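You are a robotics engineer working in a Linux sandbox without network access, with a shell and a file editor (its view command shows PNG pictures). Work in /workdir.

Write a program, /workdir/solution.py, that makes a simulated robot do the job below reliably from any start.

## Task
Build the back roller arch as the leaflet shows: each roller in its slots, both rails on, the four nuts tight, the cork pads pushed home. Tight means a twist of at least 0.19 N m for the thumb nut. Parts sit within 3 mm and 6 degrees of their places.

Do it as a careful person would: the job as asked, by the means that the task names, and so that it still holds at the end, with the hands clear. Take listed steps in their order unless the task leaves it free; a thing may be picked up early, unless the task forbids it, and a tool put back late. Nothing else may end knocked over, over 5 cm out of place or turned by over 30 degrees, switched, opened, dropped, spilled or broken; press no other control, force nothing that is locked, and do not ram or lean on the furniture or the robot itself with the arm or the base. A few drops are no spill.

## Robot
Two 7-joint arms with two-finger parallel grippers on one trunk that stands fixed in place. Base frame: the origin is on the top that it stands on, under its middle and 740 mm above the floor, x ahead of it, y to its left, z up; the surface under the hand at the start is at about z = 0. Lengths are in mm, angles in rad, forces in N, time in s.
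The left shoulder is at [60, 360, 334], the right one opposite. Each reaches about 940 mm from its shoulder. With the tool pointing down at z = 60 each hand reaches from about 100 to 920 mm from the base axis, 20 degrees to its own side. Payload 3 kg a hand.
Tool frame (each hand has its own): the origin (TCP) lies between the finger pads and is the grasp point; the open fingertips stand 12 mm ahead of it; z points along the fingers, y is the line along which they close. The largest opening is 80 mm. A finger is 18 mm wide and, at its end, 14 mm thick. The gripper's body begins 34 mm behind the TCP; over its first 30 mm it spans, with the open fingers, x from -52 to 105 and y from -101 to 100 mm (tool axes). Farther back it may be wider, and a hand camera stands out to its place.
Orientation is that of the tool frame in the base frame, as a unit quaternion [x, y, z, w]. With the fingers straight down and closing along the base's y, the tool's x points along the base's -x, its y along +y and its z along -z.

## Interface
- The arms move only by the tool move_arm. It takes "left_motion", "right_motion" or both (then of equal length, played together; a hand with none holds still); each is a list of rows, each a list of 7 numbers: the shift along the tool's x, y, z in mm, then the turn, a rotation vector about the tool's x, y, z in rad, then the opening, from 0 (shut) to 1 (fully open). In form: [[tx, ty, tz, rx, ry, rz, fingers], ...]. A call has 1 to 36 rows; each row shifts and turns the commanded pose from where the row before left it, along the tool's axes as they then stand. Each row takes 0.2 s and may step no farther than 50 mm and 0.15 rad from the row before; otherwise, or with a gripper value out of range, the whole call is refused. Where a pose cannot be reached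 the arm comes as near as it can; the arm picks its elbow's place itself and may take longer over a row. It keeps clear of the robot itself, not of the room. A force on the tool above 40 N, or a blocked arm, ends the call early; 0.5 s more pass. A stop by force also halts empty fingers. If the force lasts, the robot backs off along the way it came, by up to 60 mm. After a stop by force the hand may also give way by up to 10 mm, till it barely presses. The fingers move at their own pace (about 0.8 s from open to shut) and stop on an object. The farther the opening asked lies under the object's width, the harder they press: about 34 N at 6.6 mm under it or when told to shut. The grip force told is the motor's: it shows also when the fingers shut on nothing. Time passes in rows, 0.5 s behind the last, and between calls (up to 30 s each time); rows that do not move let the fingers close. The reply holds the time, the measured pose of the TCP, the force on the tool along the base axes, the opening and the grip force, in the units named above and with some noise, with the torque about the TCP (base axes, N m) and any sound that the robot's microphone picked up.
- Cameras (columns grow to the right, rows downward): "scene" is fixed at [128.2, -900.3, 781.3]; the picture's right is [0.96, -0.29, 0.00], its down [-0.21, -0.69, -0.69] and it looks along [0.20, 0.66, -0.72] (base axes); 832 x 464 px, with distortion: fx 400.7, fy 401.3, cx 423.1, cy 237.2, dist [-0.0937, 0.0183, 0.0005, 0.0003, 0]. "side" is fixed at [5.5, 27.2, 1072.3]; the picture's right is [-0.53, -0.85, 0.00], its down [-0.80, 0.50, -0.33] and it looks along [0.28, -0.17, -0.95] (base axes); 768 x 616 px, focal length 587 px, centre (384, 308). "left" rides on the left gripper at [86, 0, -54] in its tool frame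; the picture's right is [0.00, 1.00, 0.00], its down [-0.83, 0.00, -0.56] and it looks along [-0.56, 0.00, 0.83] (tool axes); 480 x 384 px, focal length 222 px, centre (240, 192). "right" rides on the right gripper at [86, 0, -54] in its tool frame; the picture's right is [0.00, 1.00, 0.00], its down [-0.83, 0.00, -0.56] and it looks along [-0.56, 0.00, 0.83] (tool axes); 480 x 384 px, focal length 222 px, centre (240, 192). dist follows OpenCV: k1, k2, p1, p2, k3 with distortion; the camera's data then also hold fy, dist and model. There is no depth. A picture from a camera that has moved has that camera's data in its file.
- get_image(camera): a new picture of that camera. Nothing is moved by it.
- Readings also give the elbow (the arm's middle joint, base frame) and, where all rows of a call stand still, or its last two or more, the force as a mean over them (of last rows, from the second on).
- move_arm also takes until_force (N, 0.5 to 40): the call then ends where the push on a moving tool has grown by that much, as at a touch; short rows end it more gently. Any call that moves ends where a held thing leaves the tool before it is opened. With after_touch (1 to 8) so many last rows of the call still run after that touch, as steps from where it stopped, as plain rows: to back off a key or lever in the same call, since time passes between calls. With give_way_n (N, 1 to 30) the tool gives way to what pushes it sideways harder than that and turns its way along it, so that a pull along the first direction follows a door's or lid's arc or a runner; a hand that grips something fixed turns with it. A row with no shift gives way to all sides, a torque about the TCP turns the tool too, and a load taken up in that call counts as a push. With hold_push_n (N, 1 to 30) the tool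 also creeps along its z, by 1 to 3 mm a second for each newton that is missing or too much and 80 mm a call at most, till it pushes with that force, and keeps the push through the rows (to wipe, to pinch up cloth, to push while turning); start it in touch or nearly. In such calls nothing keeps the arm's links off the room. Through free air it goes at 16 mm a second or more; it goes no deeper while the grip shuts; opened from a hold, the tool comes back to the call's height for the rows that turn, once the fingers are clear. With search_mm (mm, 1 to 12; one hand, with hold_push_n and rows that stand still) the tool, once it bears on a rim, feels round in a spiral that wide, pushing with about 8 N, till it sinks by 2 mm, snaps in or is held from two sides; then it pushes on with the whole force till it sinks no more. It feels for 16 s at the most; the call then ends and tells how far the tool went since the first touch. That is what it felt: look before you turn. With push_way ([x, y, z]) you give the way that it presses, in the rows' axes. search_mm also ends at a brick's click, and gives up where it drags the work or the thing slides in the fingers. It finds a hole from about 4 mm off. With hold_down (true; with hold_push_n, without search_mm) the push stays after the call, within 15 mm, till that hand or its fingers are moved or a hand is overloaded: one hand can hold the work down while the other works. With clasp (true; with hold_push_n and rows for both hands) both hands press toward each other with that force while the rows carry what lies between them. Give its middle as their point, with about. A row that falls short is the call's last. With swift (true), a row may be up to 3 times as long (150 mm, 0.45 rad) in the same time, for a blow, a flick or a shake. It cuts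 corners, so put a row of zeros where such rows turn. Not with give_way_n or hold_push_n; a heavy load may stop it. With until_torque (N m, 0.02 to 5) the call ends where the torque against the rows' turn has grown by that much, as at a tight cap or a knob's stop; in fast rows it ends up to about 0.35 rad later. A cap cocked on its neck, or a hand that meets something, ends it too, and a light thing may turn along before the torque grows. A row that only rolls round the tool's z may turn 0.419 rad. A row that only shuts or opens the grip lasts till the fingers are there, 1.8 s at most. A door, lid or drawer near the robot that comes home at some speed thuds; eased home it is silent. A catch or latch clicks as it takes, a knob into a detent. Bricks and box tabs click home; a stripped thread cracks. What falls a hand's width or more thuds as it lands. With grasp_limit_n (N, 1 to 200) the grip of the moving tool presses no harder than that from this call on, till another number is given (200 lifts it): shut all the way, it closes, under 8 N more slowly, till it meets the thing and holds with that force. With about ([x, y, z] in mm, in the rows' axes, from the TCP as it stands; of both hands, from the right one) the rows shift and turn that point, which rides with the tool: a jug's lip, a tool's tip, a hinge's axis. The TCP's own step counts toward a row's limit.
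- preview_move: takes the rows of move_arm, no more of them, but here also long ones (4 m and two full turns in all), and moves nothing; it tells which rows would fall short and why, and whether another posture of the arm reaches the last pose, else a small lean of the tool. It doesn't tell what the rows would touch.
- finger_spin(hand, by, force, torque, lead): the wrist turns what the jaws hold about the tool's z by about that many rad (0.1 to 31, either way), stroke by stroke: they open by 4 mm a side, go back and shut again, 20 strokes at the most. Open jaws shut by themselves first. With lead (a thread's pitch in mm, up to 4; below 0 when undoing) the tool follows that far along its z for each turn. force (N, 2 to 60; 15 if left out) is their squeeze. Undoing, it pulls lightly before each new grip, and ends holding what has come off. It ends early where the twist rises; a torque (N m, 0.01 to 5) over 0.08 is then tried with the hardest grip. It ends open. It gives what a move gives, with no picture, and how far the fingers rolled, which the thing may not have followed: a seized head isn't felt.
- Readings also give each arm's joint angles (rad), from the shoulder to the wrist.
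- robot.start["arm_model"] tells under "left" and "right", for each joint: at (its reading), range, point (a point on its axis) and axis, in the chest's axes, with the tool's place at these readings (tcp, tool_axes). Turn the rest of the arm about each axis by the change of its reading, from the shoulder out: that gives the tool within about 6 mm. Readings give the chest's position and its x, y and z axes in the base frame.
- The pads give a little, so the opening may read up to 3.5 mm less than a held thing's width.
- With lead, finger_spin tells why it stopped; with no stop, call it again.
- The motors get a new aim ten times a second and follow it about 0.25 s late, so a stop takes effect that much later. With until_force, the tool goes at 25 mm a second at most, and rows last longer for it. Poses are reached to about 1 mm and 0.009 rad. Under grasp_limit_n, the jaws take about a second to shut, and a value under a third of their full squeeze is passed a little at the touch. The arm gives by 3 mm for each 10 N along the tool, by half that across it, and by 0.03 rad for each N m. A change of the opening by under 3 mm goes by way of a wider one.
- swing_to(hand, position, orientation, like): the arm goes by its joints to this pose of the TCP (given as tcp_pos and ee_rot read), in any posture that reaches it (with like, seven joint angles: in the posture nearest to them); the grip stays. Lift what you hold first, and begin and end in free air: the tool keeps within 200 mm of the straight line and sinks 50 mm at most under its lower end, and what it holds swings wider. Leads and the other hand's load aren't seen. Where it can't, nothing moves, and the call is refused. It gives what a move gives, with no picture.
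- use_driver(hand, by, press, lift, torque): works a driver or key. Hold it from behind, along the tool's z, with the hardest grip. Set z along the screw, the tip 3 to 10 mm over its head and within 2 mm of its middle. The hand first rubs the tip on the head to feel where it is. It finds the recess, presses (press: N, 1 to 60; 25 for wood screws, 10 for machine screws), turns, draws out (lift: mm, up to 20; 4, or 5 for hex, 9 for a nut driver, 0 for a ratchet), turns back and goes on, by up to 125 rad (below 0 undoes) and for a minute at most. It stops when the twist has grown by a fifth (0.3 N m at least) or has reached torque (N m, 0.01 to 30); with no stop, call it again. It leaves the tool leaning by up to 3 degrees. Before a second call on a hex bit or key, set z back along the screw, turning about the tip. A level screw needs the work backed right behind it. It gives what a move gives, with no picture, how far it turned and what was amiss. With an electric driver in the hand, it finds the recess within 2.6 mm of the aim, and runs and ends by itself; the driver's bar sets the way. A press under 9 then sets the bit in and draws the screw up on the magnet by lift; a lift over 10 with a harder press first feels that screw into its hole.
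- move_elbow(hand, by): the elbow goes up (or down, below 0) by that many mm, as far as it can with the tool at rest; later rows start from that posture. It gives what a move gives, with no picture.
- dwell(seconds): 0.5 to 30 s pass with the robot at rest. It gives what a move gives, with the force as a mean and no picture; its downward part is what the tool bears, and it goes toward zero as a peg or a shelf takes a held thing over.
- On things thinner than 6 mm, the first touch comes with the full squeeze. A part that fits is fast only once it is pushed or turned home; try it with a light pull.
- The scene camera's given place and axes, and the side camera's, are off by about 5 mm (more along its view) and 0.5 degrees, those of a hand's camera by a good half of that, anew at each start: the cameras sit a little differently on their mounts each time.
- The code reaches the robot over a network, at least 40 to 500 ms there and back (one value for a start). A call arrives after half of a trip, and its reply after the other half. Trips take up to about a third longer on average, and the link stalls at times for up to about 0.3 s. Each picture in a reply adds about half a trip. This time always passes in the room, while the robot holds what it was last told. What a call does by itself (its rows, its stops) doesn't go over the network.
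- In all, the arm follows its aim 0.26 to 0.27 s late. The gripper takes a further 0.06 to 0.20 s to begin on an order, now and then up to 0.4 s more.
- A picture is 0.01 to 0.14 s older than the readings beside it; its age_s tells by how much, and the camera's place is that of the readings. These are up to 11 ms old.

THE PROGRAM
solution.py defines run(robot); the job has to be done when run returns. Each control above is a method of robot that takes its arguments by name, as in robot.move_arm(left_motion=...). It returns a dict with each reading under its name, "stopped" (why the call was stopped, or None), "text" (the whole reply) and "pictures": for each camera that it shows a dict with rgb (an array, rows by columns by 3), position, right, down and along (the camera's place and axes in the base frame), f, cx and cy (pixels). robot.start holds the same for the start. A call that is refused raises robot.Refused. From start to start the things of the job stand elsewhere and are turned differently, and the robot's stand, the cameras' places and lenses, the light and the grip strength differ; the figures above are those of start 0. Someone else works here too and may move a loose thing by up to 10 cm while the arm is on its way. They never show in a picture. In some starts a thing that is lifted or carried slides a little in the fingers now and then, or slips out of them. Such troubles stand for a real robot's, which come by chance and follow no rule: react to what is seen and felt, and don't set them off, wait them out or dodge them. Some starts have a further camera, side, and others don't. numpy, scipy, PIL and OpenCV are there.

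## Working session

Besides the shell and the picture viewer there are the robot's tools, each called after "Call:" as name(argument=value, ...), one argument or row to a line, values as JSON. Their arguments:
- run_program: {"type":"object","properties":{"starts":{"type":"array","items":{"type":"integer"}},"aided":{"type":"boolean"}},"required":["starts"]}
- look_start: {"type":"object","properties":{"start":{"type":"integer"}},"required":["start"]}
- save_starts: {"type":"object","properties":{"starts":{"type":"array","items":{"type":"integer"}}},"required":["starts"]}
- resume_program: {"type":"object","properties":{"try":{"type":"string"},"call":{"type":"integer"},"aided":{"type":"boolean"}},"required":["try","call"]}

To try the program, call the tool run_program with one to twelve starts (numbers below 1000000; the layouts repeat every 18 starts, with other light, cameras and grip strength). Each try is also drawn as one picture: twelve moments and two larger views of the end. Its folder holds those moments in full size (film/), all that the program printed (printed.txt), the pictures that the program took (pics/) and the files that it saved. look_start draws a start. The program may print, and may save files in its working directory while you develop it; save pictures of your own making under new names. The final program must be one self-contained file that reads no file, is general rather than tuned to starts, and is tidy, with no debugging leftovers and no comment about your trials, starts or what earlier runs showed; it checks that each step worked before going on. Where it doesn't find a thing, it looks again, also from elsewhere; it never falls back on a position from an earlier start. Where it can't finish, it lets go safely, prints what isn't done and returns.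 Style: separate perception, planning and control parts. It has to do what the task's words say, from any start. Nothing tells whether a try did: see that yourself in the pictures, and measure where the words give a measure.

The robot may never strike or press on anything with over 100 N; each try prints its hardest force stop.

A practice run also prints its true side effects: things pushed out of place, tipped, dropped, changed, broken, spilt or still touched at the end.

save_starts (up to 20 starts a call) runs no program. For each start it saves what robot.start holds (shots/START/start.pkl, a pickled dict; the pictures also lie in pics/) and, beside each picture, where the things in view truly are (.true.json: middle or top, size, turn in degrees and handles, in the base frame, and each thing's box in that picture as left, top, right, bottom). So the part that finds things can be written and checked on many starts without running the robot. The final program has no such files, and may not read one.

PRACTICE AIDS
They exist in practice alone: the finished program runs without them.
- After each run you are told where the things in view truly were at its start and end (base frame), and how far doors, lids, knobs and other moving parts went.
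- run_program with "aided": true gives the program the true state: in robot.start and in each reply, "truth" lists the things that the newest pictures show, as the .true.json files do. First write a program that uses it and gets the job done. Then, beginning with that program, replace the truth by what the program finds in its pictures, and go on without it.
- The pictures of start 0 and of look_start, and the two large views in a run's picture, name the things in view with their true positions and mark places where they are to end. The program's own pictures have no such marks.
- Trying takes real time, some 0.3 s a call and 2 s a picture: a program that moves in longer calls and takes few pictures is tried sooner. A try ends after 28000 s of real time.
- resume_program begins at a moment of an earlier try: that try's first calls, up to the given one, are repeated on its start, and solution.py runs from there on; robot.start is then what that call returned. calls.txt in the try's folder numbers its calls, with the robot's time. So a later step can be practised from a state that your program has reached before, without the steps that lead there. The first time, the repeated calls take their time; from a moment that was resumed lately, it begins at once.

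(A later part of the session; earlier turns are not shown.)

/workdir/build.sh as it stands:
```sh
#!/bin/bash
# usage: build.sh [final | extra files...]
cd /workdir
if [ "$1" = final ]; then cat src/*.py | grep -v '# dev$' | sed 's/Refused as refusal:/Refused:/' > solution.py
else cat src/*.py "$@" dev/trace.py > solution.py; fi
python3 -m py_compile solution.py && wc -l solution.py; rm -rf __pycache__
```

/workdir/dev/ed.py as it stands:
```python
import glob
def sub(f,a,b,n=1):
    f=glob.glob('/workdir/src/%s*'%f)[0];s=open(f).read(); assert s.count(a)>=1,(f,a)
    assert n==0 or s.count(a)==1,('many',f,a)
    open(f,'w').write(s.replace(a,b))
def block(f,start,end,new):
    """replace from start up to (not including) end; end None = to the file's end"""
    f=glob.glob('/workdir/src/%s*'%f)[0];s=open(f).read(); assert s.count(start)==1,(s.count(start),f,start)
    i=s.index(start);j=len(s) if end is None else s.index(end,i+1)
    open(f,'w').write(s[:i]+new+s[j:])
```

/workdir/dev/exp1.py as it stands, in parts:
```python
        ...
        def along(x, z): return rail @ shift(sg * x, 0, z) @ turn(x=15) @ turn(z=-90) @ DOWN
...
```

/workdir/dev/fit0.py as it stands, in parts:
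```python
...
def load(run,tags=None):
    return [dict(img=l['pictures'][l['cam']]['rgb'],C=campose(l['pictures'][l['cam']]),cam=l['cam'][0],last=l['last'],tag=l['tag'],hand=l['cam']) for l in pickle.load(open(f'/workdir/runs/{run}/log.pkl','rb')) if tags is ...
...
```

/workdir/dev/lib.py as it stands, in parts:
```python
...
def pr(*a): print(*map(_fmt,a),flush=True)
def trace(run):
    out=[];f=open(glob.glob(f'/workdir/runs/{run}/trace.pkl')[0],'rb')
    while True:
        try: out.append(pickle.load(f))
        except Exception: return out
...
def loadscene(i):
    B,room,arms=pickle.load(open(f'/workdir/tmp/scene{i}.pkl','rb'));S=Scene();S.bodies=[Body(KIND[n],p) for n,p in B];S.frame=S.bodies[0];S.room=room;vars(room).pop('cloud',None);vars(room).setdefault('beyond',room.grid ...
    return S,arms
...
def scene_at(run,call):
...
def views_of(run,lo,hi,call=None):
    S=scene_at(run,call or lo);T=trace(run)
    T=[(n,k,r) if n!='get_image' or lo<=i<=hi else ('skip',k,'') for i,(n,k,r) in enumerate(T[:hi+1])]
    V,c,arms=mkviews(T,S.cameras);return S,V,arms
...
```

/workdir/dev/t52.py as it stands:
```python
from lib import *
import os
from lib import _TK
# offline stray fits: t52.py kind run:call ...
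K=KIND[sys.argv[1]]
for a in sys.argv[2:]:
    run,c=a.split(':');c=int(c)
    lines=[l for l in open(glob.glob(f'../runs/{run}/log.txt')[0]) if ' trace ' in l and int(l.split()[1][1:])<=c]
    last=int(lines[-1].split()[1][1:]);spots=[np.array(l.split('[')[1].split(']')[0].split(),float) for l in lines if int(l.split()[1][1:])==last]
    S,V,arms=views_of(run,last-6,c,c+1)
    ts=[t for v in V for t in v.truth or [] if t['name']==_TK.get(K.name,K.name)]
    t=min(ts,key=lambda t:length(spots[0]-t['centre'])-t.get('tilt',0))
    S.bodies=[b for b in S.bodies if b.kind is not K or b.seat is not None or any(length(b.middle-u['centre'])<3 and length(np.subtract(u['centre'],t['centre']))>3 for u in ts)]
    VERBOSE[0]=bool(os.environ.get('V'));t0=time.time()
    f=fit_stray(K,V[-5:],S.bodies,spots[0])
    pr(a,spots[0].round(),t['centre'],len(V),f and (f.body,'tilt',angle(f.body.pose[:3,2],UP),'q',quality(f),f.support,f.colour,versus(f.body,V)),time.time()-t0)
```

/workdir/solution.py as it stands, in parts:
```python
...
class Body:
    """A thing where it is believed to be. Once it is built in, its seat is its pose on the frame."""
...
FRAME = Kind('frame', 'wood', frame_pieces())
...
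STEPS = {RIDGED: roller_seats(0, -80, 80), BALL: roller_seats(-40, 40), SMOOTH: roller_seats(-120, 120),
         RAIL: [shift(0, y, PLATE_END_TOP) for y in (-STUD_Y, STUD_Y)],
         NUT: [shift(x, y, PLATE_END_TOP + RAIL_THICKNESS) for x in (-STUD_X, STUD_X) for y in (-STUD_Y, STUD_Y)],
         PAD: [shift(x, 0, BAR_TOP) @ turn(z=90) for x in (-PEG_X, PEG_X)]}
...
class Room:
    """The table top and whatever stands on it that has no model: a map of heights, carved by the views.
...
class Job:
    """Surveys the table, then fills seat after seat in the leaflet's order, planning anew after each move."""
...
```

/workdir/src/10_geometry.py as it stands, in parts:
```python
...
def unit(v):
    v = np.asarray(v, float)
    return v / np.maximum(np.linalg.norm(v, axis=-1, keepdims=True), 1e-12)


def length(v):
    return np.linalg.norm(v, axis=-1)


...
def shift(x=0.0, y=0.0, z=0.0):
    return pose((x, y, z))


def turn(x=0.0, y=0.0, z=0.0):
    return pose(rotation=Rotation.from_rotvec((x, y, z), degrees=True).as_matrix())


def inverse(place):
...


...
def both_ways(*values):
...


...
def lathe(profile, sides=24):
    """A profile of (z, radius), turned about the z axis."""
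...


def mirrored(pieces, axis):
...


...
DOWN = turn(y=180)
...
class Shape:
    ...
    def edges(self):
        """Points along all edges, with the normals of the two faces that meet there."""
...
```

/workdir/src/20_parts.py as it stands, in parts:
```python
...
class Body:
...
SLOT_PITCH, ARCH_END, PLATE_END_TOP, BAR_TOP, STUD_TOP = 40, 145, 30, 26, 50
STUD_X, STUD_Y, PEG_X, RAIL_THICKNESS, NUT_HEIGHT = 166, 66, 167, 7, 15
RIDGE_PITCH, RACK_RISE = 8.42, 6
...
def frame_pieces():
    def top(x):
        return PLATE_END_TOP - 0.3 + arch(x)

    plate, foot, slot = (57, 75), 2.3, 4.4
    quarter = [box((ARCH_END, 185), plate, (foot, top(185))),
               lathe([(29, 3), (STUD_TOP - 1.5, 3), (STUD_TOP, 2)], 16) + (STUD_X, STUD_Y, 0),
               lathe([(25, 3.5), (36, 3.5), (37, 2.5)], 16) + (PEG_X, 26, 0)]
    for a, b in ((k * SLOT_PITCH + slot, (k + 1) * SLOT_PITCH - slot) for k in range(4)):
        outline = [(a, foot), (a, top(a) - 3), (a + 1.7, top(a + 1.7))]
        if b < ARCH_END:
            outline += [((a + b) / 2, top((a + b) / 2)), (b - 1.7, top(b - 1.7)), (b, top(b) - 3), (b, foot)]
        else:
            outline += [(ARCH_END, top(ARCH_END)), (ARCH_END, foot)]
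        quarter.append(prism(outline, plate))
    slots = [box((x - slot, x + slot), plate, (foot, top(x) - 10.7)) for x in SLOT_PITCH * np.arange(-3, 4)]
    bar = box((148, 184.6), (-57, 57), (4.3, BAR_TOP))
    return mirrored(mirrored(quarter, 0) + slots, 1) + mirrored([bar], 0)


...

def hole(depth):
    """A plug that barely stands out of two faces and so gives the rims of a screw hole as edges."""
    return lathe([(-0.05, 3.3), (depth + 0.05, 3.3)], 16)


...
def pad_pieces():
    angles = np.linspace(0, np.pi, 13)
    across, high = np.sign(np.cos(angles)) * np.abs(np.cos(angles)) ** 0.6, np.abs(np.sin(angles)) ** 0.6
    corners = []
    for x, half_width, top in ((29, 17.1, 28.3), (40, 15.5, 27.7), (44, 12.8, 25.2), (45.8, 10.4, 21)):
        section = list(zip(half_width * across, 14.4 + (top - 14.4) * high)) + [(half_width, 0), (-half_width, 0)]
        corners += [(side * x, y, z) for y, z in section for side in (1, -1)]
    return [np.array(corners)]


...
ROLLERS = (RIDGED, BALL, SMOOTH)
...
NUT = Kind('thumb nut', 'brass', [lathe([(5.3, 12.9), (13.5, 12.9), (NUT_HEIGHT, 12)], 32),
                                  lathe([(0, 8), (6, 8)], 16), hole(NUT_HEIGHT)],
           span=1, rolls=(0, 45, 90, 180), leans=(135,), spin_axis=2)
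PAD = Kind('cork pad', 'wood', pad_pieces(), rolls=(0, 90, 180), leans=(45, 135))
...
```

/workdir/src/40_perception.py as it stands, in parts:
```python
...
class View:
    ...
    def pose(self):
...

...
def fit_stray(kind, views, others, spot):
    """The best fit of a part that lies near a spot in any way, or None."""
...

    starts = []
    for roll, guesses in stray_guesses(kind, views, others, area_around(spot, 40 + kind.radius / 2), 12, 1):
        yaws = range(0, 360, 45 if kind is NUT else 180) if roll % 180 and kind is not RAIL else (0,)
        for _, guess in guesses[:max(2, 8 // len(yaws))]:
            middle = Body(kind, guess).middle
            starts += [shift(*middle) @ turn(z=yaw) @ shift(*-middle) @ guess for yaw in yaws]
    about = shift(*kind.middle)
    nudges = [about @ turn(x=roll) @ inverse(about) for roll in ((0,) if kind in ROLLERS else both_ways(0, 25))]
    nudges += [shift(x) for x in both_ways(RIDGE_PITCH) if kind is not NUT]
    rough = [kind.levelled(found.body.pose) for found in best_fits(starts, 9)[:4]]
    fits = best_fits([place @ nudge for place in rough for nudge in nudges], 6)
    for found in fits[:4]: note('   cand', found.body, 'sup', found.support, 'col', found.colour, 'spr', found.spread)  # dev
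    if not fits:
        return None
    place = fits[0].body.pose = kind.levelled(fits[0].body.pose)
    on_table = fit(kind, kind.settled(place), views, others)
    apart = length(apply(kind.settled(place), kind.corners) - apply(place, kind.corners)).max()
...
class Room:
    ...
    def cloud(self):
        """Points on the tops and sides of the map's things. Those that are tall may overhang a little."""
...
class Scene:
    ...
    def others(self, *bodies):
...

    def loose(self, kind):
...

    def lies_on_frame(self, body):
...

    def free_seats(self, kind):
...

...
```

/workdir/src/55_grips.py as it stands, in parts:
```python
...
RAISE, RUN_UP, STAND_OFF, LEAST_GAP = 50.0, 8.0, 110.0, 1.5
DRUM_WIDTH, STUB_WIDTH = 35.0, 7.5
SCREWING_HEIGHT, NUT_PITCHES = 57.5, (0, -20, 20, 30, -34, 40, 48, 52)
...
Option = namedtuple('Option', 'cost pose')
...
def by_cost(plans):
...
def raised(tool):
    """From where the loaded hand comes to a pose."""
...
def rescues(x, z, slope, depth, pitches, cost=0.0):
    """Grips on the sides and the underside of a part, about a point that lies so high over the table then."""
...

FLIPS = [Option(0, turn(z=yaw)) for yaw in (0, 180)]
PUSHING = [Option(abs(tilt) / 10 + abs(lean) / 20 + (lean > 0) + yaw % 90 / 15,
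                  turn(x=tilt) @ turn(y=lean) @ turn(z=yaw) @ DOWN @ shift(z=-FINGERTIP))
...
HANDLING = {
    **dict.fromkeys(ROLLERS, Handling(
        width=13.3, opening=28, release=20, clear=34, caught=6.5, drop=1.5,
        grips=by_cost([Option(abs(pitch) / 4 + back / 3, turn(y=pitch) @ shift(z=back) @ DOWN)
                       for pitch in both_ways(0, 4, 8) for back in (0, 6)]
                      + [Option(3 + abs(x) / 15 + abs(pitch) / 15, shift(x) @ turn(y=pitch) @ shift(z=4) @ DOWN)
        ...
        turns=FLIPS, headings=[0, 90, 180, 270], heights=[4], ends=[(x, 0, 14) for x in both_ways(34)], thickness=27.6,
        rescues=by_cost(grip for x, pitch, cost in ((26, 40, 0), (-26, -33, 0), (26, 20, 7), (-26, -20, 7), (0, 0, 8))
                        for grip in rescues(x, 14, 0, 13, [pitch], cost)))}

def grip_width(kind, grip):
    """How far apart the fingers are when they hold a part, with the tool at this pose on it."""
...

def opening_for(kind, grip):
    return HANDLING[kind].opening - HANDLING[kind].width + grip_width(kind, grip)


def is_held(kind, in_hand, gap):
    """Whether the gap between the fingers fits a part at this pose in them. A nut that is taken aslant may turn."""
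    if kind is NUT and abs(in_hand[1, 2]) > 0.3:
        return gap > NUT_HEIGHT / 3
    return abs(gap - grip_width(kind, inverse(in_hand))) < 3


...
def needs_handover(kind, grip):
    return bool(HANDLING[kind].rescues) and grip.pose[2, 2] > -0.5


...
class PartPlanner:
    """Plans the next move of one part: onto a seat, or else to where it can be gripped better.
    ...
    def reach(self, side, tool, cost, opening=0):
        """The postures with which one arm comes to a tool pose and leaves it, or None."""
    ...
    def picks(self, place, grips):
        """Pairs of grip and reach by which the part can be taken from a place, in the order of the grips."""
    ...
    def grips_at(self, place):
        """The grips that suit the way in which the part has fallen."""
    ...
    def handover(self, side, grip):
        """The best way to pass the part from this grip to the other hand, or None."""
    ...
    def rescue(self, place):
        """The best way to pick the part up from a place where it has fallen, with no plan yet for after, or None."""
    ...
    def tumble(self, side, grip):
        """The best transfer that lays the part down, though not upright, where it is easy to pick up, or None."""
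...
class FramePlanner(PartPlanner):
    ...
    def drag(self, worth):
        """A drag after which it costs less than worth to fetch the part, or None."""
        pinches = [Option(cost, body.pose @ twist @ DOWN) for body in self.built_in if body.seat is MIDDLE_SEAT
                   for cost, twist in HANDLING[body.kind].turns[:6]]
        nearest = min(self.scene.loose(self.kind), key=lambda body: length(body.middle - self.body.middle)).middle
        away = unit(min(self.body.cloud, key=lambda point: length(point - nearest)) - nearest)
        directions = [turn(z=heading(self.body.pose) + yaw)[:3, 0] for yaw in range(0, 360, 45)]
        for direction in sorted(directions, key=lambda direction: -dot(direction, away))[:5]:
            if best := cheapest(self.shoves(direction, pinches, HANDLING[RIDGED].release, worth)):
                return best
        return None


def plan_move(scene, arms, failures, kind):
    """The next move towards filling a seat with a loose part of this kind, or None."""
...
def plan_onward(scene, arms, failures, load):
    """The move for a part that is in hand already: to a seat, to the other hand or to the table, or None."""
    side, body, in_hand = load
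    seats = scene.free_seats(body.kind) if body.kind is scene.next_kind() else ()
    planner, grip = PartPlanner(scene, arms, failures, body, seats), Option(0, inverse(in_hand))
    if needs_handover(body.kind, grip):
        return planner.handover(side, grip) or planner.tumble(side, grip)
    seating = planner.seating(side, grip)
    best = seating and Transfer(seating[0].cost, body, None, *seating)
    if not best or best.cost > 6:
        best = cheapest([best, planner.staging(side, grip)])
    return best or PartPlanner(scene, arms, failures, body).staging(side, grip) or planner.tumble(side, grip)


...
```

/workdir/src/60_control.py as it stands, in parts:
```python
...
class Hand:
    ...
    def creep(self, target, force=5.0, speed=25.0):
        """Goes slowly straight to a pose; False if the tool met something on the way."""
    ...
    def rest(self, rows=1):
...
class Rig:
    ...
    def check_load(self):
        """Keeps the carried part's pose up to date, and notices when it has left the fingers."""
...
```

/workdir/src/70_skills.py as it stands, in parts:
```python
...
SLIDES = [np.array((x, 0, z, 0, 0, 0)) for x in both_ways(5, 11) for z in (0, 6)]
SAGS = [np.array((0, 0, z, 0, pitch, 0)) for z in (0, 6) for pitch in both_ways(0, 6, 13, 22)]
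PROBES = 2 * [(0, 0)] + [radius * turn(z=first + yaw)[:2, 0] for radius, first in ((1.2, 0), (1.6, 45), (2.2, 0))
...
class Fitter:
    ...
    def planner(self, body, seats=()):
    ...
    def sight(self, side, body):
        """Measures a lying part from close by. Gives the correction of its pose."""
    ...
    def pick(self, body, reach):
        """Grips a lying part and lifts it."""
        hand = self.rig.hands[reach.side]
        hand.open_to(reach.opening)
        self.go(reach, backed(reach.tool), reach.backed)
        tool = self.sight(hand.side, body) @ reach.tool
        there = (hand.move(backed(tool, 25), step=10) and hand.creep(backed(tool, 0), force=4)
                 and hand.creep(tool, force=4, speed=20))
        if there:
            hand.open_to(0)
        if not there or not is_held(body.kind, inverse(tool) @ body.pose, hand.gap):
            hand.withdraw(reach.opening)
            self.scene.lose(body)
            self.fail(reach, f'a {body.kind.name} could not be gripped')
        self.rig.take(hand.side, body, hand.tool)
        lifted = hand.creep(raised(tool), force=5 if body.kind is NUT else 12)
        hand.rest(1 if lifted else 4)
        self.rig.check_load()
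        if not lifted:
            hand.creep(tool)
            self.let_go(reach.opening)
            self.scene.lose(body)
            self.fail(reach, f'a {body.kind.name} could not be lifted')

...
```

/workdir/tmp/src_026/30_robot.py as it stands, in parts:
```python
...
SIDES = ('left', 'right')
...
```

View /workdir/tmp/m.png

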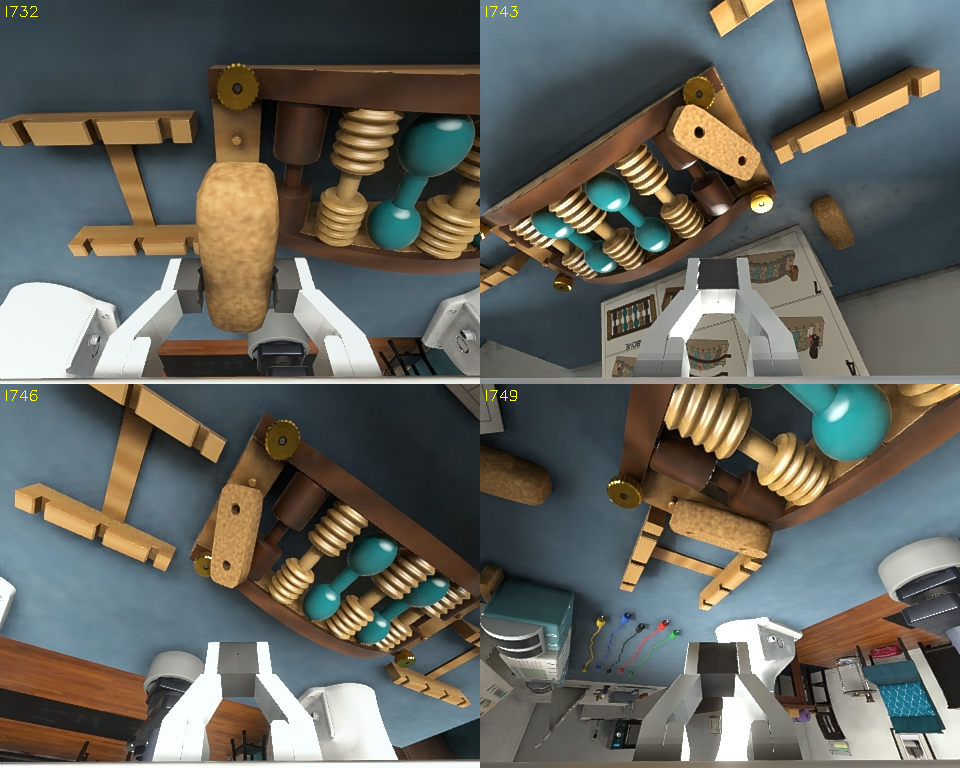

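```bash
cd /workdir/dev && cp -r ../src ../tmp/src_035 && cat > e1.py <<'EOF'
from ed import *
sub('20','''def hole(depth):
    """A plug that barely stands out of two faces and so gives the rims of a screw hole as edges."""
    return lathe([(-0.05, 3.3), (depth + 0.05, 3.3)], 16)''','''def hole(depth, radius=3.3):
    """A plug that barely stands out of the faces and so gives the rims of a hole as edges."""
    return lathe([(-0.05, radius), (depth + 0.05, radius)], 16)''')
sub('20','''    return [np.array(corners)]''','''    return [np.array(corners)] + mirrored([hole(10, 4) + (PEG_Y, 0, 0)], 0)''')
sub('20','''STUD_X, STUD_Y, PEG_X, RAIL_THICKNESS, NUT_HEIGHT = 166, 66, 167, 7, 15''','''STUD_X, STUD_Y, PEG_X, PEG_Y, RAIL_THICKNESS, NUT_HEIGHT = 166, 66, 167, 26, 7, 15''')
sub('20','''(PEG_X, 26, 0)''','''(PEG_X, PEG_Y, 0)''')
sub('40','''    nudges = [about @ turn(x=roll) @ inverse(about) for roll in ((0,) if kind in ROLLERS else both_ways(0, 25))]
''','''    rolls = (0,) if kind in ROLLERS else both_ways(0, 25, *((80, 100, 170) if kind is PAD else ()))
    nudges = [about @ turn(x=roll) @ inverse(about) for roll in rolls]
''')
EOF
python3 e1.py && cd .. && ./build.sh && cd dev && V=1 python3 t52.py "cork pad" 035_start175:749 | cut -c1-200; grep -l "stray cork" ../runs/*/log.txt | while read f; do r=$(basename $(dirname $f)); grep "stray cork" $f | awk -v r=$r '{print r":"substr($2,2)}' | head -3; done | tr '\n' ' '
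```

```text
2783 solution.py
   cand cork pad<308.1 55.2 63.0|-160.5 -13.9 31.1> sup 0.71 col 0.99 spr 0.22
   cand cork pad<308.1 55.2 63.0|-160.5 -13.9 31.1> sup 0.71 col 0.99 spr 0.22
   cand cork pad<308.1 55.2 63.0|-160.5 -13.9 31.1> sup 0.71 col 0.99 spr 0.22
   cand cork pad<308.1 55.2 63.0|-160.5 -13.9 31.1> sup 0.71 col 0.99 spr 0.22
035_start175:749 [312.  49.  66.] [308.00 47.00 51.00] 5 [cork pad<308.1 55.2 63.0|-160.5 -13.9 31.1> tilt 146.20 q 0.71 0.71 0.99 ERR [-0.2  0.3  0.3] yaw -8.5 tilt 146] 4.49
027_start101:78 029_start111:175 029_start111:727 029_start111:797 029_start124:764 029_start124:834 029_start124:868 030_start108:1994 030_start108:2079 030_start108:2157 030_start109:1204 030_start109:1238 030_start109:1272 030_start112:1246 030_start112:1312 030_start113:1153 030_start113:1168 030_start113:1192 030_start118:1341 030_start118:1401 030_start118:1459 030_start119:517 030_start119:1315 030_start119:1344 031_start127:875 031_start128:662 031_start128:747 031_start129:774 031_start133:702 031_start136:891 031_start136:949 032_start139:676 032_start139:748 032_start141:815 032_start146:859 032_start154:821 032_start159:765 035_start163:786 035_start163:815 035_start174:804 035_start174:831 035_start175:716 035_start175:749 
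```

```bash
cd /workdir/dev && nproc && L="029_start111:175 029_start111:727 029_start111:797 029_start124:764 029_start124:834 029_start124:868 030_start108:1994 030_start108:2079 030_start108:2157 030_start109:1204 030_start109:1238 030_start109:1272 030_start112:1246 030_start112:1312 030_start113:1153 030_start113:1168 030_start113:1192 030_start118:1341 030_start118:1401 030_start118:1459 030_start119:517 030_start119:1315 030_start119:1344 031_start127:875 031_start128:662 031_start128:747 031_start129:774 031_start133:702 031_start136:891 031_start136:949 032_start139:676 032_start139:748 032_start141:815 032_start146:859 032_start154:821 032_start159:765 035_start163:786 035_start163:815 035_start174:804 035_start174:831 035_start175:716"; echo $L | tr ' ' '\n' | OMP_NUM_THREADS=1 xargs -P 4 -n 3 python3 t52.py "cork pad" 2>&1 | sed -E 's/\[[^]]*\] \[[^]]*\] [0-9]+ \[cork pad<[^>]*>//' | cut -c1-130 | sort
```

```text
2
029_start111:175  tilt 0.00 q 0.80 0.80 1.00 ERR [0.1 0.3 0.2] yaw -0.3 tilt 0] 9.43
029_start111:727  tilt 90.00 q 0.77 0.77 0.99 ERR [-0.5 -0.   0.1] yaw 0.1 tilt 92] 9.26
029_start111:797  tilt 90.00 q 0.77 0.77 1.00 ERR [-0.6  0.7  0.1] yaw 0.2 tilt 92] 8.38
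029_start124:764  tilt 180.00 q 0.76 0.76 0.99 ERR [ 0.6 -0.6  0.2] yaw 0.2 tilt 180] 8.51
029_start124:834  tilt 180.00 q 0.74 0.74 0.99 ERR [ 0.  -0.4  0.2] yaw -0.1 tilt 180] 9.25
029_start124:868  tilt 180.00 q 0.76 0.76 0.99 ERR [-0.1 -0.4  0.2] yaw -0.2 tilt 180] 9.11
030_start108:1994  tilt 162.80 q 0.69 0.69 0.99 ERR [-0.6 -0.1  0. ] yaw -0.2 tilt 163] 9.62
030_start108:2079  tilt 180.00 q 0.70 0.70 0.99 ERR [0.5 0.5 0.2] yaw 0.3 tilt 180] 9.46
030_start108:2157  tilt 0.00 q 0.80 0.80 1.00 ERR [-0.3 -0.2  0.2] yaw -0.3 tilt 0] 8.56
030_start109:1204  tilt 180.00 q 0.71 0.71 1.00 ERR [-0.1  0.4  0.2] yaw 0.4 tilt 180] 9.33
030_start109:1238 [410. 240.  14.] [416.00 69.00 14.00] 5 None 2.51
030_start109:1272 [387. 216.  14.] [416.00 69.00 14.00] 5 None 2.07
030_start112:1246  tilt 0.00 q 0.78 0.78 1.00 ERR [0.2 0.2 0.2] yaw -0.4 tilt 0] 9.18
030_start112:1312  tilt 0.00 q 0.76 0.76 1.00 ERR [ 0.1 -0.   0.2] yaw -0.2 tilt 0] 8.33
030_start113:1153  tilt 180.00 q 0.72 0.72 0.97 ERR [-0.  -0.3  0.2] yaw -0.2 tilt 180] 8.83
030_start113:1168  tilt 180.00 q 0.66 0.66 0.96 ERR [-0.1 -0.6  0.2] yaw -0.2 tilt 180] 8.76
030_start113:1192  tilt 180.00 q 0.70 0.70 0.98 ERR [-0.2 -0.4  0.2] yaw 0.3 tilt 180] 8.65
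030_start118:1341  tilt 0.00 q 0.76 0.76 1.00 ERR [-0.4  0.6  0.2] yaw -0.1 tilt 0] 8.89
030_start118:1401  tilt 0.00 q 0.82 0.82 1.00 ERR [-0.3  0.4  0.2] yaw 0.5 tilt 0] 8.66
030_start118:1459  tilt 0.00 q 0.71 0.71 1.00 ERR [-0.6  0.1  0.2] yaw -0.3 tilt 0] 8.62
030_start119:1315  tilt 90.00 q 0.71 0.71 1.00 ERR [-0.4  0.9  0.1] yaw -0.8 tilt 92] 8.04
030_start119:1344  tilt 90.00 q 0.61 0.61 1.00 ERR [0.2 0.3 0.1] yaw -0.8 tilt 92] 8.88
030_start119:517  tilt 142.74 q 0.66 0.66 0.98 ERR [ 0.1 -0.8  0.5] yaw 0.1 tilt 144] 6.63
031_start127:875  tilt 0.00 q 0.79 0.79 1.00 ERR [ 0.  -0.1  0.2] yaw 0.6 tilt 0] 8.16
031_start128:662  tilt 0.00 q 0.83 0.83 1.00 ERR [0.6 0.  0.2] yaw 0.2 tilt 0] 8.68
031_start128:747  tilt 0.00 q 0.76 0.76 0.99 ERR [-0.3  0.4  0.2] yaw -0.4 tilt 0] 8.10
031_start129:774  tilt 0.00 q 0.66 0.66 0.98 ERR [-0.3 -0.2  0.2] yaw 0.5 tilt 0] 8.20
031_start133:702  tilt 0.00 q 0.78 0.78 1.00 ERR [ 0.4 -0.2  0.2] yaw -0.0 tilt 0] 8.32
031_start136:891  tilt 0.00 q 0.74 0.74 1.00 ERR [0.1 0.2 0.2] yaw 0.3 tilt 0] 8.34
031_start136:949  tilt 0.00 q 0.76 0.76 1.00 ERR [0.9 0.5 0.2] yaw 0.6 tilt 0] 7.45
032_start139:676  tilt 0.00 q 0.77 0.77 1.00 ERR [-0.1  0.   0.2] yaw 0.3 tilt 0] 8.12
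032_start139:748  tilt 0.00 q 0.84 0.84 1.00 ERR [-0.2  0.2  0.2] yaw -0.3 tilt 0] 8.09
032_start141:815  tilt 0.00 q 0.80 0.80 1.00 ERR [-0.3  0.3  0.2] yaw -0.5 tilt 0] 7.76
032_start146:859  tilt 0.00 q 0.80 0.80 1.00 ERR [0.1 0.1 0.2] yaw -0.2 tilt 0] 8.37
032_start154:821  tilt 0.00 q 0.86 0.86 1.00 ERR [-0.4  0.2  0.2] yaw -0.4 tilt 0] 8.42
032_start159:765  tilt 0.00 q 0.85 0.85 1.00 ERR [-0.3 -0.4  0.2] yaw 0.2 tilt 0] 7.22
035_start163:786  tilt 0.00 q 0.73 0.73 0.99 ERR [ 0.7 -0.4  0.2] yaw 0.4 tilt 0] 8.12
035_start163:815  tilt 25.50 q 0.69 0.69 1.00 ERR [-0.4 -0.2  0.7] yaw 0.5 tilt 26] 4.61
035_start174:804  tilt 0.00 q 0.84 0.84 1.00 ERR [ 0.8 -0.3  0.2] yaw 0.5 tilt 0] 3.50
035_start174:831  tilt 0.00 q 0.81 0.81 1.00 ERR [-0.  -0.5  0.2] yaw 0.4 tilt 0] 4.04
035_start175:716  tilt 0.00 q 0.84 0.84 1.00 ERR [-0.  -0.4  0.2] yaw 0.2 tilt 0] 3.45
```

```bash
cd /workdir/dev && cat > e2.py <<'EOF'
from ed import *
sub('55','''FLIPS = [Option(0, turn(z=yaw)) for yaw in (0, 180)]
''','''def pad_rescues():
    """First the grips near a pad's end, which leave room for the other hand; last the shallow and the askew ones."""
    square = [grip for x, pitch, cost in ((26, 40, 0), (-26, -33, 0), (26, 20, 7), (-26, -20, 7), (0, 0, 8))
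              for grip in rescues(x, 14, 0, 13, [pitch], cost)]
    return by_cost(square + [Option(12 + 2 * bool(roll % 90) + abs(x) / 12 + back / 2 + abs(pitch) / 20,
                                    shift(x, 0, 13) @ turn(x=roll) @ turn(y=pitch) @ shift(z=back) @ DOWN)
                             for roll in np.arange(0, 360, 22.5) for x in both_ways(0, 22) for back in (1, 5, 8)
                             for pitch in both_ways(0, 20)])


FLIPS = [Option(0, turn(z=yaw)) for yaw in (0, 180)]
''')
sub('55','''        rescues=by_cost(grip for x, pitch, cost in ((26, 40, 0), (-26, -33, 0), (26, 20, 7), (-26, -20, 7), (0, 0, 8))
                        for grip in rescues(x, 14, 0, 13, [pitch], cost)))}''','''        rescues=pad_rescues())}''')
sub('55','''def opening_for(kind, grip):
    return HANDLING[kind].opening - HANDLING[kind].width + grip_width(kind, grip)


def is_held(kind, in_hand, gap):
    """Whether the gap between the fingers fits a part at this pose in them. A nut that is taken aslant may turn."""
    if kind is NUT and abs(in_hand[1, 2]) > 0.3:
        return gap > NUT_HEIGHT / 3
    return abs(gap - grip_width(kind, inverse(in_hand))) < 3
''','''def is_askew(kind, grip):
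    """Whether the fingers meet a nut or a pad at a slant, so that it may turn between them."""
    slant = abs(grip[2, 1])
    return slant > 0.3 and (kind is NUT or (kind is PAD and slant < 0.95))


def opening_for(kind, grip):
    width = PAD_DIAGONAL if kind is PAD and is_askew(kind, grip) else grip_width(kind, grip)
    return HANDLING[kind].opening - HANDLING[kind].width + width


def is_held(kind, in_hand, gap):
    """Whether the gap between the fingers fits a part at this pose in them."""
    grip = inverse(in_hand)
    return gap > NUT_HEIGHT / 3 if is_askew(kind, grip) else abs(gap - grip_width(kind, grip)) < 3
''')
sub('55','''DRUM_WIDTH, STUB_WIDTH = 35.0, 7.5''','''DRUM_WIDTH, STUB_WIDTH, PAD_DIAGONAL = 35.0, 7.5, 38.0''')
sub('55','''    if needs_handover(body.kind, grip):
        return planner.handover(side, grip) or planner.tumble(side, grip)
''','''    if needs_handover(body.kind, grip):
        return planner.handover(side, grip) or planner.tumble(side, grip)
    if body.kind is PAD and is_askew(PAD, grip.pose):
        return planner.tumble(side, grip)
''')
sub('55','''    return bool(HANDLING[kind].rescues) and grip.pose[2, 2] > -0.5''','''    return bool(HANDLING[kind].rescues) and grip.pose[2, 2] > -0.5 and not is_askew(kind, grip.pose)''')
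sub('70','''        lifted = hand.creep(raised(tool), force=5 if body.kind is NUT else 12)
        hand.rest(1 if lifted else 4)
        self.rig.check_load()
        if not lifted:
''','''        gap, lifted = hand.gap, hand.creep(raised(tool), force=5 if body.kind is NUT else 12)
        hand.rest(1 if lifted else 4)
        self.rig.check_load()
        # The fingers close further on a pad that has slid down till they only hold its rounded top.
        if not lifted or (body.kind is PAD and upright and hand.gap < gap - 1):
''')
sub('70','''        tool = self.sight(hand.side, body) @ reach.tool
        there = (hand''','''        tool, upright = self.sight(hand.side, body) @ reach.tool, not body.has_fallen
        there = (hand''')
sub('70','''SAGS = [np.array((0, 0, z, 0, pitch, 0)) for z in (0, 6) for''','''SAGS = [np.array((0, 0, z, 0, pitch, 0)) for z in (0, 6, 12) for''')
EOF
python3 e2.py && cd .. && ./build.sh && cd dev && cat > t64.py <<'EOF'
from lib import *
S=scene_at('035_start175',750);arms=loadscene(0)[1];F={s:[] for s in SIDES}
b=[b for b in S.loose(PAD) if b.has_fallen][0]
_,V,_=views_of('035_start175',734,749,750)
f=fit_stray(PAD,V[-5:],S.others(b),b.middle);b.pose=f.body.pose
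P=PartPlanner(S,arms,F,b,S.free_seats(PAD));t=time.time()
for g,p in itertools.islice(P.picks(b.pose,P.grips_at(b.pose)),6): pr(g.cost,g.pose,p.cost,p.tool,p.opening,is_askew(PAD,g.pose),time.time()-t)
p=plan_move(S,arms,F,PAD);pr(p.cost,p.pick.tool,time.time()-t)
EOF
python3 t64.py
```

```text
2801 solution.py
10.00 <-0.0 -0.0 8.2|180.0 -0.0 -10.0> 5.94 <308.0 50.6 56.2|19.5 13.9 -21.1> 46.00 False 0.04
10.00 <-0.0 -0.0 8.2|180.0 -0.0 -10.0> 3.55 <308.0 50.6 56.2|19.5 13.9 -21.1> 46.00 False 0.05
10.00 <-0.0 -0.0 8.2|180.0 -0.0 10.0> 5.95 <308.0 50.6 56.2|-160.5 -13.9 21.1> 46.00 False 0.06
10.00 <-0.0 -0.0 8.2|180.0 -0.0 10.0> 3.53 <308.0 50.6 56.2|-160.5 -13.9 21.1> 46.00 False 0.07
19.00 <2.7 2.9 6.1|172.1 18.4 -23.8> 4.90 <311.7 50.5 58.8|16.0 33.6 -10.1> 50.60 True 0.19
19.00 <2.7 2.9 6.1|172.1 18.4 -23.8> 4.71 <311.7 50.5 58.8|16.0 33.6 -10.1> 50.60 True 0.20Traceback (most recent call last):
  File "/workdir/dev/t64.py", line 8, in <module>
    p=plan_move(S,arms,F,PAD);pr(p.cost,p.pick.tool,time.time()-t)
                                        ^^^^^^
AttributeError: 'Shove' object has no attribute 'pick'
```

```bash
cd /workdir/dev && sed -i '$d' t64.py && cat >> t64.py <<'EOF'
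p=plan_move(S,arms,F,PAD);pr(p.cost,p.body,p.start.tool,p.start.opening,p.way,time.time()-t); p=P.rescue(b.pose); pr(p.cost,p.pick.tool)
EOF
python3 t64.py | tail -2
```

```text
22.85 frame<325.0 -107.5 -0.0|89.0 0.0 -0.0> <325.0 -107.5 68.0|179.0 0.0 0.0> 20 [-28.78 -27.78   0.  ] 14.40
31.36 <311.7 50.5 58.8|16.0 33.6 -10.1>
```

```bash
cd /workdir/dev && cat > e3.py <<'EOF'
from ed import *
sub('55','''Option(12 + 2 * bool(roll % 90) + abs''','''Option(12 + 10 * bool(roll % 90) + abs''')
sub('55','''        nearest = min(self.scene.loose(self.kind), key=lambda body: length(body.middle - self.body.middle)).middle
        away = unit(min(self.body.cloud, key=lambda point: length(point - nearest)) - nearest)
''','''        part = min(self.scene.loose(self.kind), key=lambda body: length(body.middle - self.body.middle))
        if self.scene.lies_on_frame(part) and part.cloud[:, 2].min() > 5:
            return None
        away = unit(min(self.body.cloud, key=lambda point: length(point - part.middle)) - part.middle)
''')
sub('55','''        """A drag after which it costs less than worth to fetch the part, or None."""''','''        """A drag after which it costs less than worth to fetch the part, or None, as when the part would ride along."""''')
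EOF
python3 e3.py && cd .. && ./build.sh && cd dev && sed -i '$d' t64.py && echo "p=plan_move(S,arms,F,PAD);pr(p.cost,p.pick.tool)" >> t64.py && python3 t64.py | tail -1; grep -n "" ../runs/035_start175/calls.txt | sed -n 733,737p | cut -c1-150; cat trace.py | sed -n 1,200p | grep -n -i "resum" | head
```

```text
2803 solution.py
33.76 <308.0 50.6 56.2|-160.5 -13.9 21.1>
733:733 1546.1 s swing_to
734:734 1548.4 s move_arm
735:735 1549.9 s swing_to
736:736 1551.0 s move_arm
737:737 1551.4 s get_image
```

```bash
cd /workdir/dev && ls | tr '\n' ' '; cat lab.sh; cat trace.py | head -90
```

```text
all.sh base0.py base1.py droplab.py e1.py e2.py e3.py ed.py ev.sh exp1.py exp2.py exp3.py fit0.py fitframe.py kin0.py lab.sh lg.sh lib.py pics.py probe.py survey_run.py t1.py t10.py t11.py t12.py t13.py t14.py t15.py t16.py t17.py t18.py t19.py t2.py t20.py t21.py t22.py t23.py t24.py t25.py t26.py t27.py t28.py t29.py t3.py t30.py t31.py t32.py t33.py t34.py t35.py t36.py t37.py t38.py t39.py t4.py t40.py t41.py t42.py t43.py t44.py t45.py t46.py t47.py t48.py t49.py t5.py t50.py t51.py t52.py t53.py t54.py t55.py t56.py t57.py t58.py t59.py t6.py t60.py t61.py t62.py t63.py t64.py t7.py t8.py t9.py trace.py #!/bin/bash
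# lab.sh "skip tuple" "drops dict"
cd /workdir; sed "s/SKIPKINDS/$1/; s/DROPCOUNTS/$2/; s/DRAGKINDS/${3:-()}/" dev/droplab.py > tmp/lab.py; ./build.sh tmp/lab.py


# ---- development wrapper (not part of the final program) ----
import pickle as _pickle, time as _time, traceback as _tb
np.set_printoptions(precision=2, suppress=True, linewidth=200)
_LOG = open('log.txt', 'w'); _NOW = [0.0, 0]
def _fmt(a):
    if isinstance(a, np.ndarray) and a.shape == (4, 4):
        return '<%.1f %.1f %.1f|%.1f %.1f %.1f>' % (*a[:3, 3], *Rotation.from_matrix(a[:3, :3] @ (DOWN[:3, :3] if a[2, 2] < -0.2 else np.eye(3))).as_euler('ZYX', degrees=True))
    if isinstance(a, Body): return a.kind.name + _fmt(a.pose)
    if isinstance(a, (float, np.floating)): return '%.2f' % a
    if isinstance(a, (list, tuple)): return '[' + ' '.join(map(_fmt, a)) + ']'
    return str(a)
def note(*a): print('%.0f #%d' % tuple(_NOW), *map(_fmt, a), file=_LOG, flush=True)
_TK = {'frame': 'arch frame', 'rail': 'curved rail'}
def versus(body, views):
    ts = [t for v in views for t in (getattr(v, 'truth', None) or []) if t['name'] == _TK.get(body.kind.name, body.kind.name)]
    if not ts: return ''
    t = min(ts, key=lambda t: length(body.middle - t['centre']))
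    dy = (heading(body.pose) - t['yaw'] + 45) % 90 - 45 if body.kind is not NUT else 0
    return 'ERR %s yaw %.1f tilt %s' % ((body.middle - t['centre']).round(1), dy, t.get('tilt'))
def note_plan(job, p):
    S = job.scene
    if not hasattr(note_plan, 'f'): note_plan.f = open('scenes.pkl', 'wb'); _pickle.dump({k: v for k, v in vars(S.room).items() if k != 'cloud'}, note_plan.f)
    _pickle.dump((_NOW[1], [(b.kind.name, b.pose, b.seat) for b in S.bodies], {s: (c.mount, c.tints) for s, c in S.cameras.items()}), note_plan.f); note_plan.f.flush()
    if p is None: return
    if isinstance(p, Shove): note('PLAN shove', p.body, p.start.side, p.start.tool, p.way.round(), p.start.opening, p.cost)
    elif isinstance(p, Handover): note('PLAN handover', p.give.side, p.give.tool, p.take.tool, p.cost)
    elif not p.put: note('PLAN rescue', p.body, p.pick.side, p.pick.tool, p.cost)
    else: note('PLAN', type(p).__name__, p.body, p.put.side, p.pick and p.pick.tool, '->', 'aside' if p.seat is None else p.seat[:2, 3], p.put.tool, p.cost)
class _Traced:
    def __init__(s, robot):
        s.r = robot; s.start = robot.start; s.Refused = robot.Refused; s.f = open('trace.pkl', 'wb'); s.c = open('moves.txt', 'w')
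        _pickle.dump(('start', {}, {k: v for k, v in robot.start.items() if k != 'pictures'}), s.f)
    def __getattr__(s, name):
        def call(**k):
            _NOW[1] += 1; t0 = _time.time()
            try: r = getattr(s.r, name)(**k)
            except s.r.Refused as e:
                _pickle.dump((name, k, str(e)), s.f); raise
            keep = dict(r)
            if name == 'get_image':
                for p in r['pictures'].values(): p['truth'] = r.get('truth')
                keep['pictures'] = {c: dict(p, rgb=cv2.imencode('.png', p['rgb'])[1]) for c, p in r['pictures'].items()}
            elif 't' in r:
                _NOW[0] = r['t']; h = k.get('hand') or ('left' if 'left_motion' in k else 'right')
                say = [l for l in r['text'].split('\n') if not l.startswith(('left_', 'right_', 'chest', 't:', 'left joints', 'right joints', 'stops so', 'truth'))]
                print('%.0f #%d' % tuple(_NOW), name[:5], h[0], len(k.get(h + '_motion', [])), _fmt(pose(r[h + '_tcp_pos'], Rotation.from_quat(r[h + '_ee_rot']).as_matrix())), 'F', r[h + '_force'], 'M', r[h + '_wrist_torque'], 'gap', r[h + '_finger_gap'], '%.1fs' % (_time.time() - t0), *[x[:130] for x in say], file=s.c, flush=True)
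            _pickle.dump((name, k, keep), s.f); s.f.flush()
            return r
        return call
_run = run
def run(robot):
    t0, c0 = _time.time(), _time.process_time()
    try: _run(_Traced(robot))
    except Exception:
        note(_tb.format_exc()); raise SystemExit('CRASH ' + _tb.format_exc()[-200:])
    finally: note('real', _time.time() - t0, 'cpu', _time.process_time() - c0)
```

```bash
cd /workdir/dev && grep -n "def scene_at" -A18 lib.py; grep -n "def trace" -A10 lib.py; cat droplab.py; sed -n 1,40p ../src/40_perception.py
```

```text
73:def scene_at(run,call):
74-    f=open(glob.glob(f'/workdir/runs/{run}/scenes.pkl')[0],'rb');room=Room.__new__(Room);vars(room).update(pickle.load(f));last=None
75-    while True:
76-        try: x=pickle.load(f)
77-        except Exception: break
78-        if x[0]<=call or last is None: last=x
79-    S=Scene();S.room=room;vars(room).setdefault('beyond',room.grid[...,0]>735)
80-    for n,p,s in last[1]:
81-        b=Body(KIND[n],p);S.bodies.append(b)
82-        if s is not None: b.seat=[q for q in STEPS[b.kind] if np.allclose(q,s)][0]
83-    S.frame=S.bodies[0]
84-    for s,(m,t) in last[2].items(): S.cameras[s].mount,S.cameras[s].tints=m,list(t)
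85-    return S
86-def armsof(T):
87-    st=T[0][2];return {s:Arm(st['arm_model'][s],st['chest position']) for s in SIDES}
88-def state_at(T,call):
89-    last=T[0][2]
90-    for n,k,r in T[:call+1]:
91-        if isinstance(r,dict) and 'left_tcp_pos' in r: last=r
20:def trace(run):
21-    out=[];f=open(glob.glob(f'/workdir/runs/{run}/trace.pkl')[0],'rb')
22-    while True:
23-        try: out.append(pickle.load(f))
24-        except Exception: return out
25-OTHER=dict(left='right',right='left')
26-TRUEKIND={'arch frame':FRAME,'smooth roller':SMOOTH,'ridged roller':RIDGED,'ball roller':BALL,'curved rail':RAIL,'cork pad':PAD,'thumb nut':NUT}
27-def truebody(t):
28-    k=TRUEKIND[t['name']];T=turn(z=t['yaw']+(90 if k in ROLLERS or k is PAD else 0));T[:3,3]=t['centre']-k.middle
29-    return Body(k,T)
30-def truths(T):

# ---- practice only: lets go of carried parts on purpose ----
_SKIP = SKIPKINDS
_DROPS = DROPCOUNTS
for _k in _SKIP: del STEPS[_k]
_rng = [None]
_travel = Rig.travel
def _dropping_travel(self, side, tool, joints):
    if _rng[0] is None: _rng[0] = np.random.default_rng(int(abs(self.link.robot.start['left_tcp_pos'][0]) * 10 + abs(self.link.robot.start['left_force'][0]) * 10))
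    rng, hand = _rng[0], self.hands[side]
    if self.load and self.load.side == side and _DROPS.get(self.load.body.kind, 0) > 0 and self.load.in_hand[2, 2] < -0.95 and hand.tool[2, 3] < 130 and rng.random() < 0.8:
        path = route(self.planner(side), joints, hand.gap, self.bulk(side), self.random)
        if path:
            _DROPS[self.load.body.kind] -= 1
            nodes = [hand.joints] + path; u = rng.random() * min(len(path), 2) * (rng.random() < 0.8)
            for q in path[:int(u)] + [nodes[int(u)] + (u % 1) * (nodes[int(u) + 1] - nodes[int(u)])]:
                hand.swing(self.arms[side].tool(q), q)
            if self.load.body.kind in (PAD, NUT) and hand.tool[2, 3] > 50 and rng.random() < 0.6:
                t = shift(z=max(0, 110 - hand.tool[2, 3])) @ hand.aim @ turn(x=rng.choice([-1, 1]) * rng.uniform(20, 50))
                P = self.planner(side)
                if P.obstacles.hand_gap(t, 40) > 20 and P.posture(t, within=1.0): hand.move(t)
            note('FORCED DROP', self.load.body.kind.name, hand.tool)
            hand.open_to(75); hand.rest(3); hand.open_to(0)
            self.check_load()
    return _travel(self, side, tool, joints)
Rig.travel = _dropping_travel
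_plan_move = plan_move
_DRAGS = list(DRAGKINDS)
def plan_move(scene, arms, failures, kind):
    if kind in _DRAGS:
        _DRAGS.remove(kind)
        P = FramePlanner(scene, arms, failures, kind); home = scene.frame.pose
        P.cost_from = lambda place: abs(difference(place, home)[0] - 60) / 5
        if plan := P.drag(100): return plan
    return _plan_move(scene, arms, failures, kind)
MOST_SETBACKS = 9
_fill = Job.fill_seat
def _fill_on(self):
    if not _fill(self):
        kind = self.scene.next_kind(); free = self.scene.free_seats(kind)
        note('SETBACK GAVE UP', kind.name); print('GAVE UP', kind.name)
        if self.rig.load: self.fitter.give_up_load()
        STEPS[kind] = [s for s in STEPS[kind] if not any(s is f for f in free)]
    return True
Job.fill_seat = _fill_on
_advance = Job.advance; _NONE = [0]
def _short(self):
    try: _advance(self); _NONE[0] = 0
    except Setback as e:
        _NONE[0] += 'no way was found to fetch' in str(e) or 'not found' in str(e)
        raise
def _limited(self):
    if _NONE[0] >= 3:
        _NONE[0] = 0; kind = self.scene.next_kind(); free = self.scene.free_seats(kind); note('SETBACK GAVE UP', kind.name); print('GAVE UP', kind.name)
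        STEPS[kind] = [s for s in STEPS[kind] if not any(s is f for f in free)]; self.in_doubt = False
    else: _short(self)
Job.advance = _limited
_print = print
def print(*a, **k):
    if k or not str(a[0]).startswith('Setback'): _print(*a, **k)

# ======================================================================================
# Perception: pictures
# ======================================================================================

# Each material is a streak in the plane of log(red / green) and log(blue / green), counted from the table's colour.
COLOURS = {'table': ((-0.04, 0.03), (0.07, -0.05)), 'paper': ((0.18, -0.12), (0.26, -0.22)),
           'walnut': ((0.32, -0.16), (0.58, -0.39)), 'wood': ((0.33, -0.35), (0.55, -0.75)),
           'brass': ((0.18, -0.33), (0.42, -1.2)), 'teal': ((-0.18, -0.08), (-1.0, -0.08))}


def chroma(image):
    logs = np.log(cv2.GaussianBlur(image, (0, 0), 0.7) + 10)
    return np.dstack([logs[..., 0] - logs[..., 1], logs[..., 2] - logs[..., 1]])


class Camera:
    """What is known of one hand camera: how it sits on the hand and which tint it gives the table."""

    def __init__(self):
        self.mount, self.tints = CAMERA_MOUNT, []

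    def learn_tint(self, image):
        tints = chroma(image)[::4, ::4].reshape(-1, 2)
        bluish = tints[(tints[:, 1] - tints[:, 0] > 0.12) & (tints[:, 0] > -0.45)]
        if len(bluish) > len(tints) / 10:
            self.tints.append(np.median(bluish, axis=0))

    @property
    def tint(self):
        return np.median(self.tints or [(-0.2, 0.13)], axis=0).astype(np.float32)


class View:
    """One picture of a hand camera, with the pose it was taken from and the robot's own parts in it."""

    def __init__(self, camera, picture, position, gap, robot_balls):
        axes = np.column_stack([picture['right'], picture['down'], picture['along']])
        self.tool = pose(position, Rotation.from_matrix(axes @ CAMERA_MOUNT[:3, :3].T).as_matrix())
        self.camera, self.image, self.robot_balls = camera, picture['rgb'].astype(np.float32), robot_balls
```

```bash
cd /workdir/dev && cat > mkresume.py <<'EOF'
# mkresume.py run call : writes tmp/resume.py, restoring the scene as of that call; parts in the air are lost
from lib import *
import base64,zlib
run,call=sys.argv[1],int(sys.argv[2])
S=scene_at(run,call);st=pickle.load(open(glob.glob(f'/workdir/runs/{run}/trace.pkl')[0],'rb'))[2]
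L=lambda a:np.asarray(a).tolist()
data=dict(room={k:L(v) for k,v in vars(S.room).items() if k!='cloud'},bodies=[(b.kind.name,L(b.pose),None if b.seat is None else [i for i,q in enumerate(STEPS[b.kind]) if q is b.seat][0]) for b in S.bodies],cams={s:(L(c.mount),L(c.tints)) for s,c in S.cameras.items()},model=st['arm_model'])
open('../tmp/resume.py','w').write('''

import base64 as _b, zlib as _z, pickle as _p
_D=_p.loads(_z.decompress(_b.b64decode(%r)))
_init=Job.__init__
def _restored(self,robot):
    robot.start=dict(robot.start,arm_model=_D['model']);_init(self,robot);S=self.scene
    S.room=Room.__new__(Room);vars(S.room).update({k:np.array(v) for k,v in _D['room'].items()})
    K={k.name:k for k in [FRAME,*S.COUNTS]}
    for n,p,s in _D['bodies']:
        b=Body(K[n],np.array(p));S.bodies.append(b);b.seat=None if s is None else STEPS[b.kind][s]
    S.frame=S.bodies[0]
    for s,(m,t) in _D['cams'].items(): S.cameras[s].mount,S.cameras[s].tints=np.array(m),list(np.array(t))
    for b in S.bodies[1:]:
        if b.kind in STEPS and b.cloud[:,2].min()>60: S.bodies.remove(b);S.lost.append(b)
Job.__init__=_restored
'''%base64.b64encode(zlib.compress(pickle.dumps(data,2))))
EOF
python3 mkresume.py 035_start175 734 && cd .. && ./build.sh tmp/resume.py && ls -la solution.py
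```

```text
2819 solution.py
-rw-r--r-- 1 agent agent 381894 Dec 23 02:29 solution.py
```

Call:
resume_program(
  try="035_start175",
  call=734,
  aided=true,
)

```text
start 175: the program ran to its end; ended at 2037 s after 229 calls; force stops 1, the hardest at 40 N; side effects: none; picture: runs/036_start175/film.png
truly, at the start (base frame, mm): arch frame middle [325.0, -108.0, 37.0], turned -91.0 degrees; smooth roller middle [295.0, 170.0, 24.0], turned -90.0 degrees; ridged roller middle [287.0, 299.0, 18.0], turned -61.0 degrees; ball roller middle [268.0, -361.0, 24.0], turned -88.0 degrees; ridged roller middle [270.0, -416.0, 24.0], turned -88.0 degrees; ball roller middle [295.0, 114.0, 24.0], turned -90.0 degrees; ridged roller middle [356.0, -627.0, 18.0], turned 121.0 degrees; smooth roller middle [272.0, -472.0, 24.0], turned -88.0 degrees; curved rail middle [148.0, -31.0, 26.0], turned -97.0 degrees; cork pad middle [511.0, 125.0, 14.0], turned -85.0 degrees; curved rail middle [451.0, -153.0, 26.0], turned -91.0 degrees; cork pad middle [641.0, 175.0, 14.0], turned 81.0 degrees; thumb nut middle [421.0, -513.0, 8.0], turned 176.0 degrees; thumb nut middle [575.0, -506.0, 8.0], turned -87.0 degrees; thumb nut middle [403.0, -410.0, 8.0], turned 74.0 degrees; thumb nut middle [396.0, -355.0, 8.0], turned -178.0 degrees
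truly, at the end (base frame, mm): arch frame middle [326.0, -108.0, 37.0], turned -91.0 degrees; smooth roller middle [327.0, 12.0, 37.0], turned -91.0 degrees; ridged roller middle [327.0, -27.0, 54.0], turned 89.0 degrees; ball roller middle [326.0, -68.0, 64.0], turned -91.0 degrees; ridged roller middle [326.0, -107.0, 68.0], turned -91.0 degrees; ball roller middle [325.0, -148.0, 64.0], turned -91.0 degrees; ridged roller middle [325.0, -187.0, 54.0], turned -91.0 degrees; smooth roller middle [324.0, -228.0, 37.0], turned 89.0 degrees; curved rail middle [392.0, -108.0, 56.0], turned -91.0 degrees; cork pad middle [328.0, 59.0, 40.0], turned 89.0 degrees; curved rail middle [260.0, -108.0, 56.0], turned -91.0 degrees; cork pad middle [323.0, -275.0, 40.0], turned -91.0 degrees; thumb nut middle [394.0, 57.0, 44.0], turned -127.0 degrees; thumb nut middle [389.0, -275.0, 44.0], turned -29.0 degrees; thumb nut middle [257.0, -273.0, 44.0], turned 135.0 degrees; thumb nut middle [262.0, 59.0, 44.0], turned -75.0 degrees
The arch is built.
```

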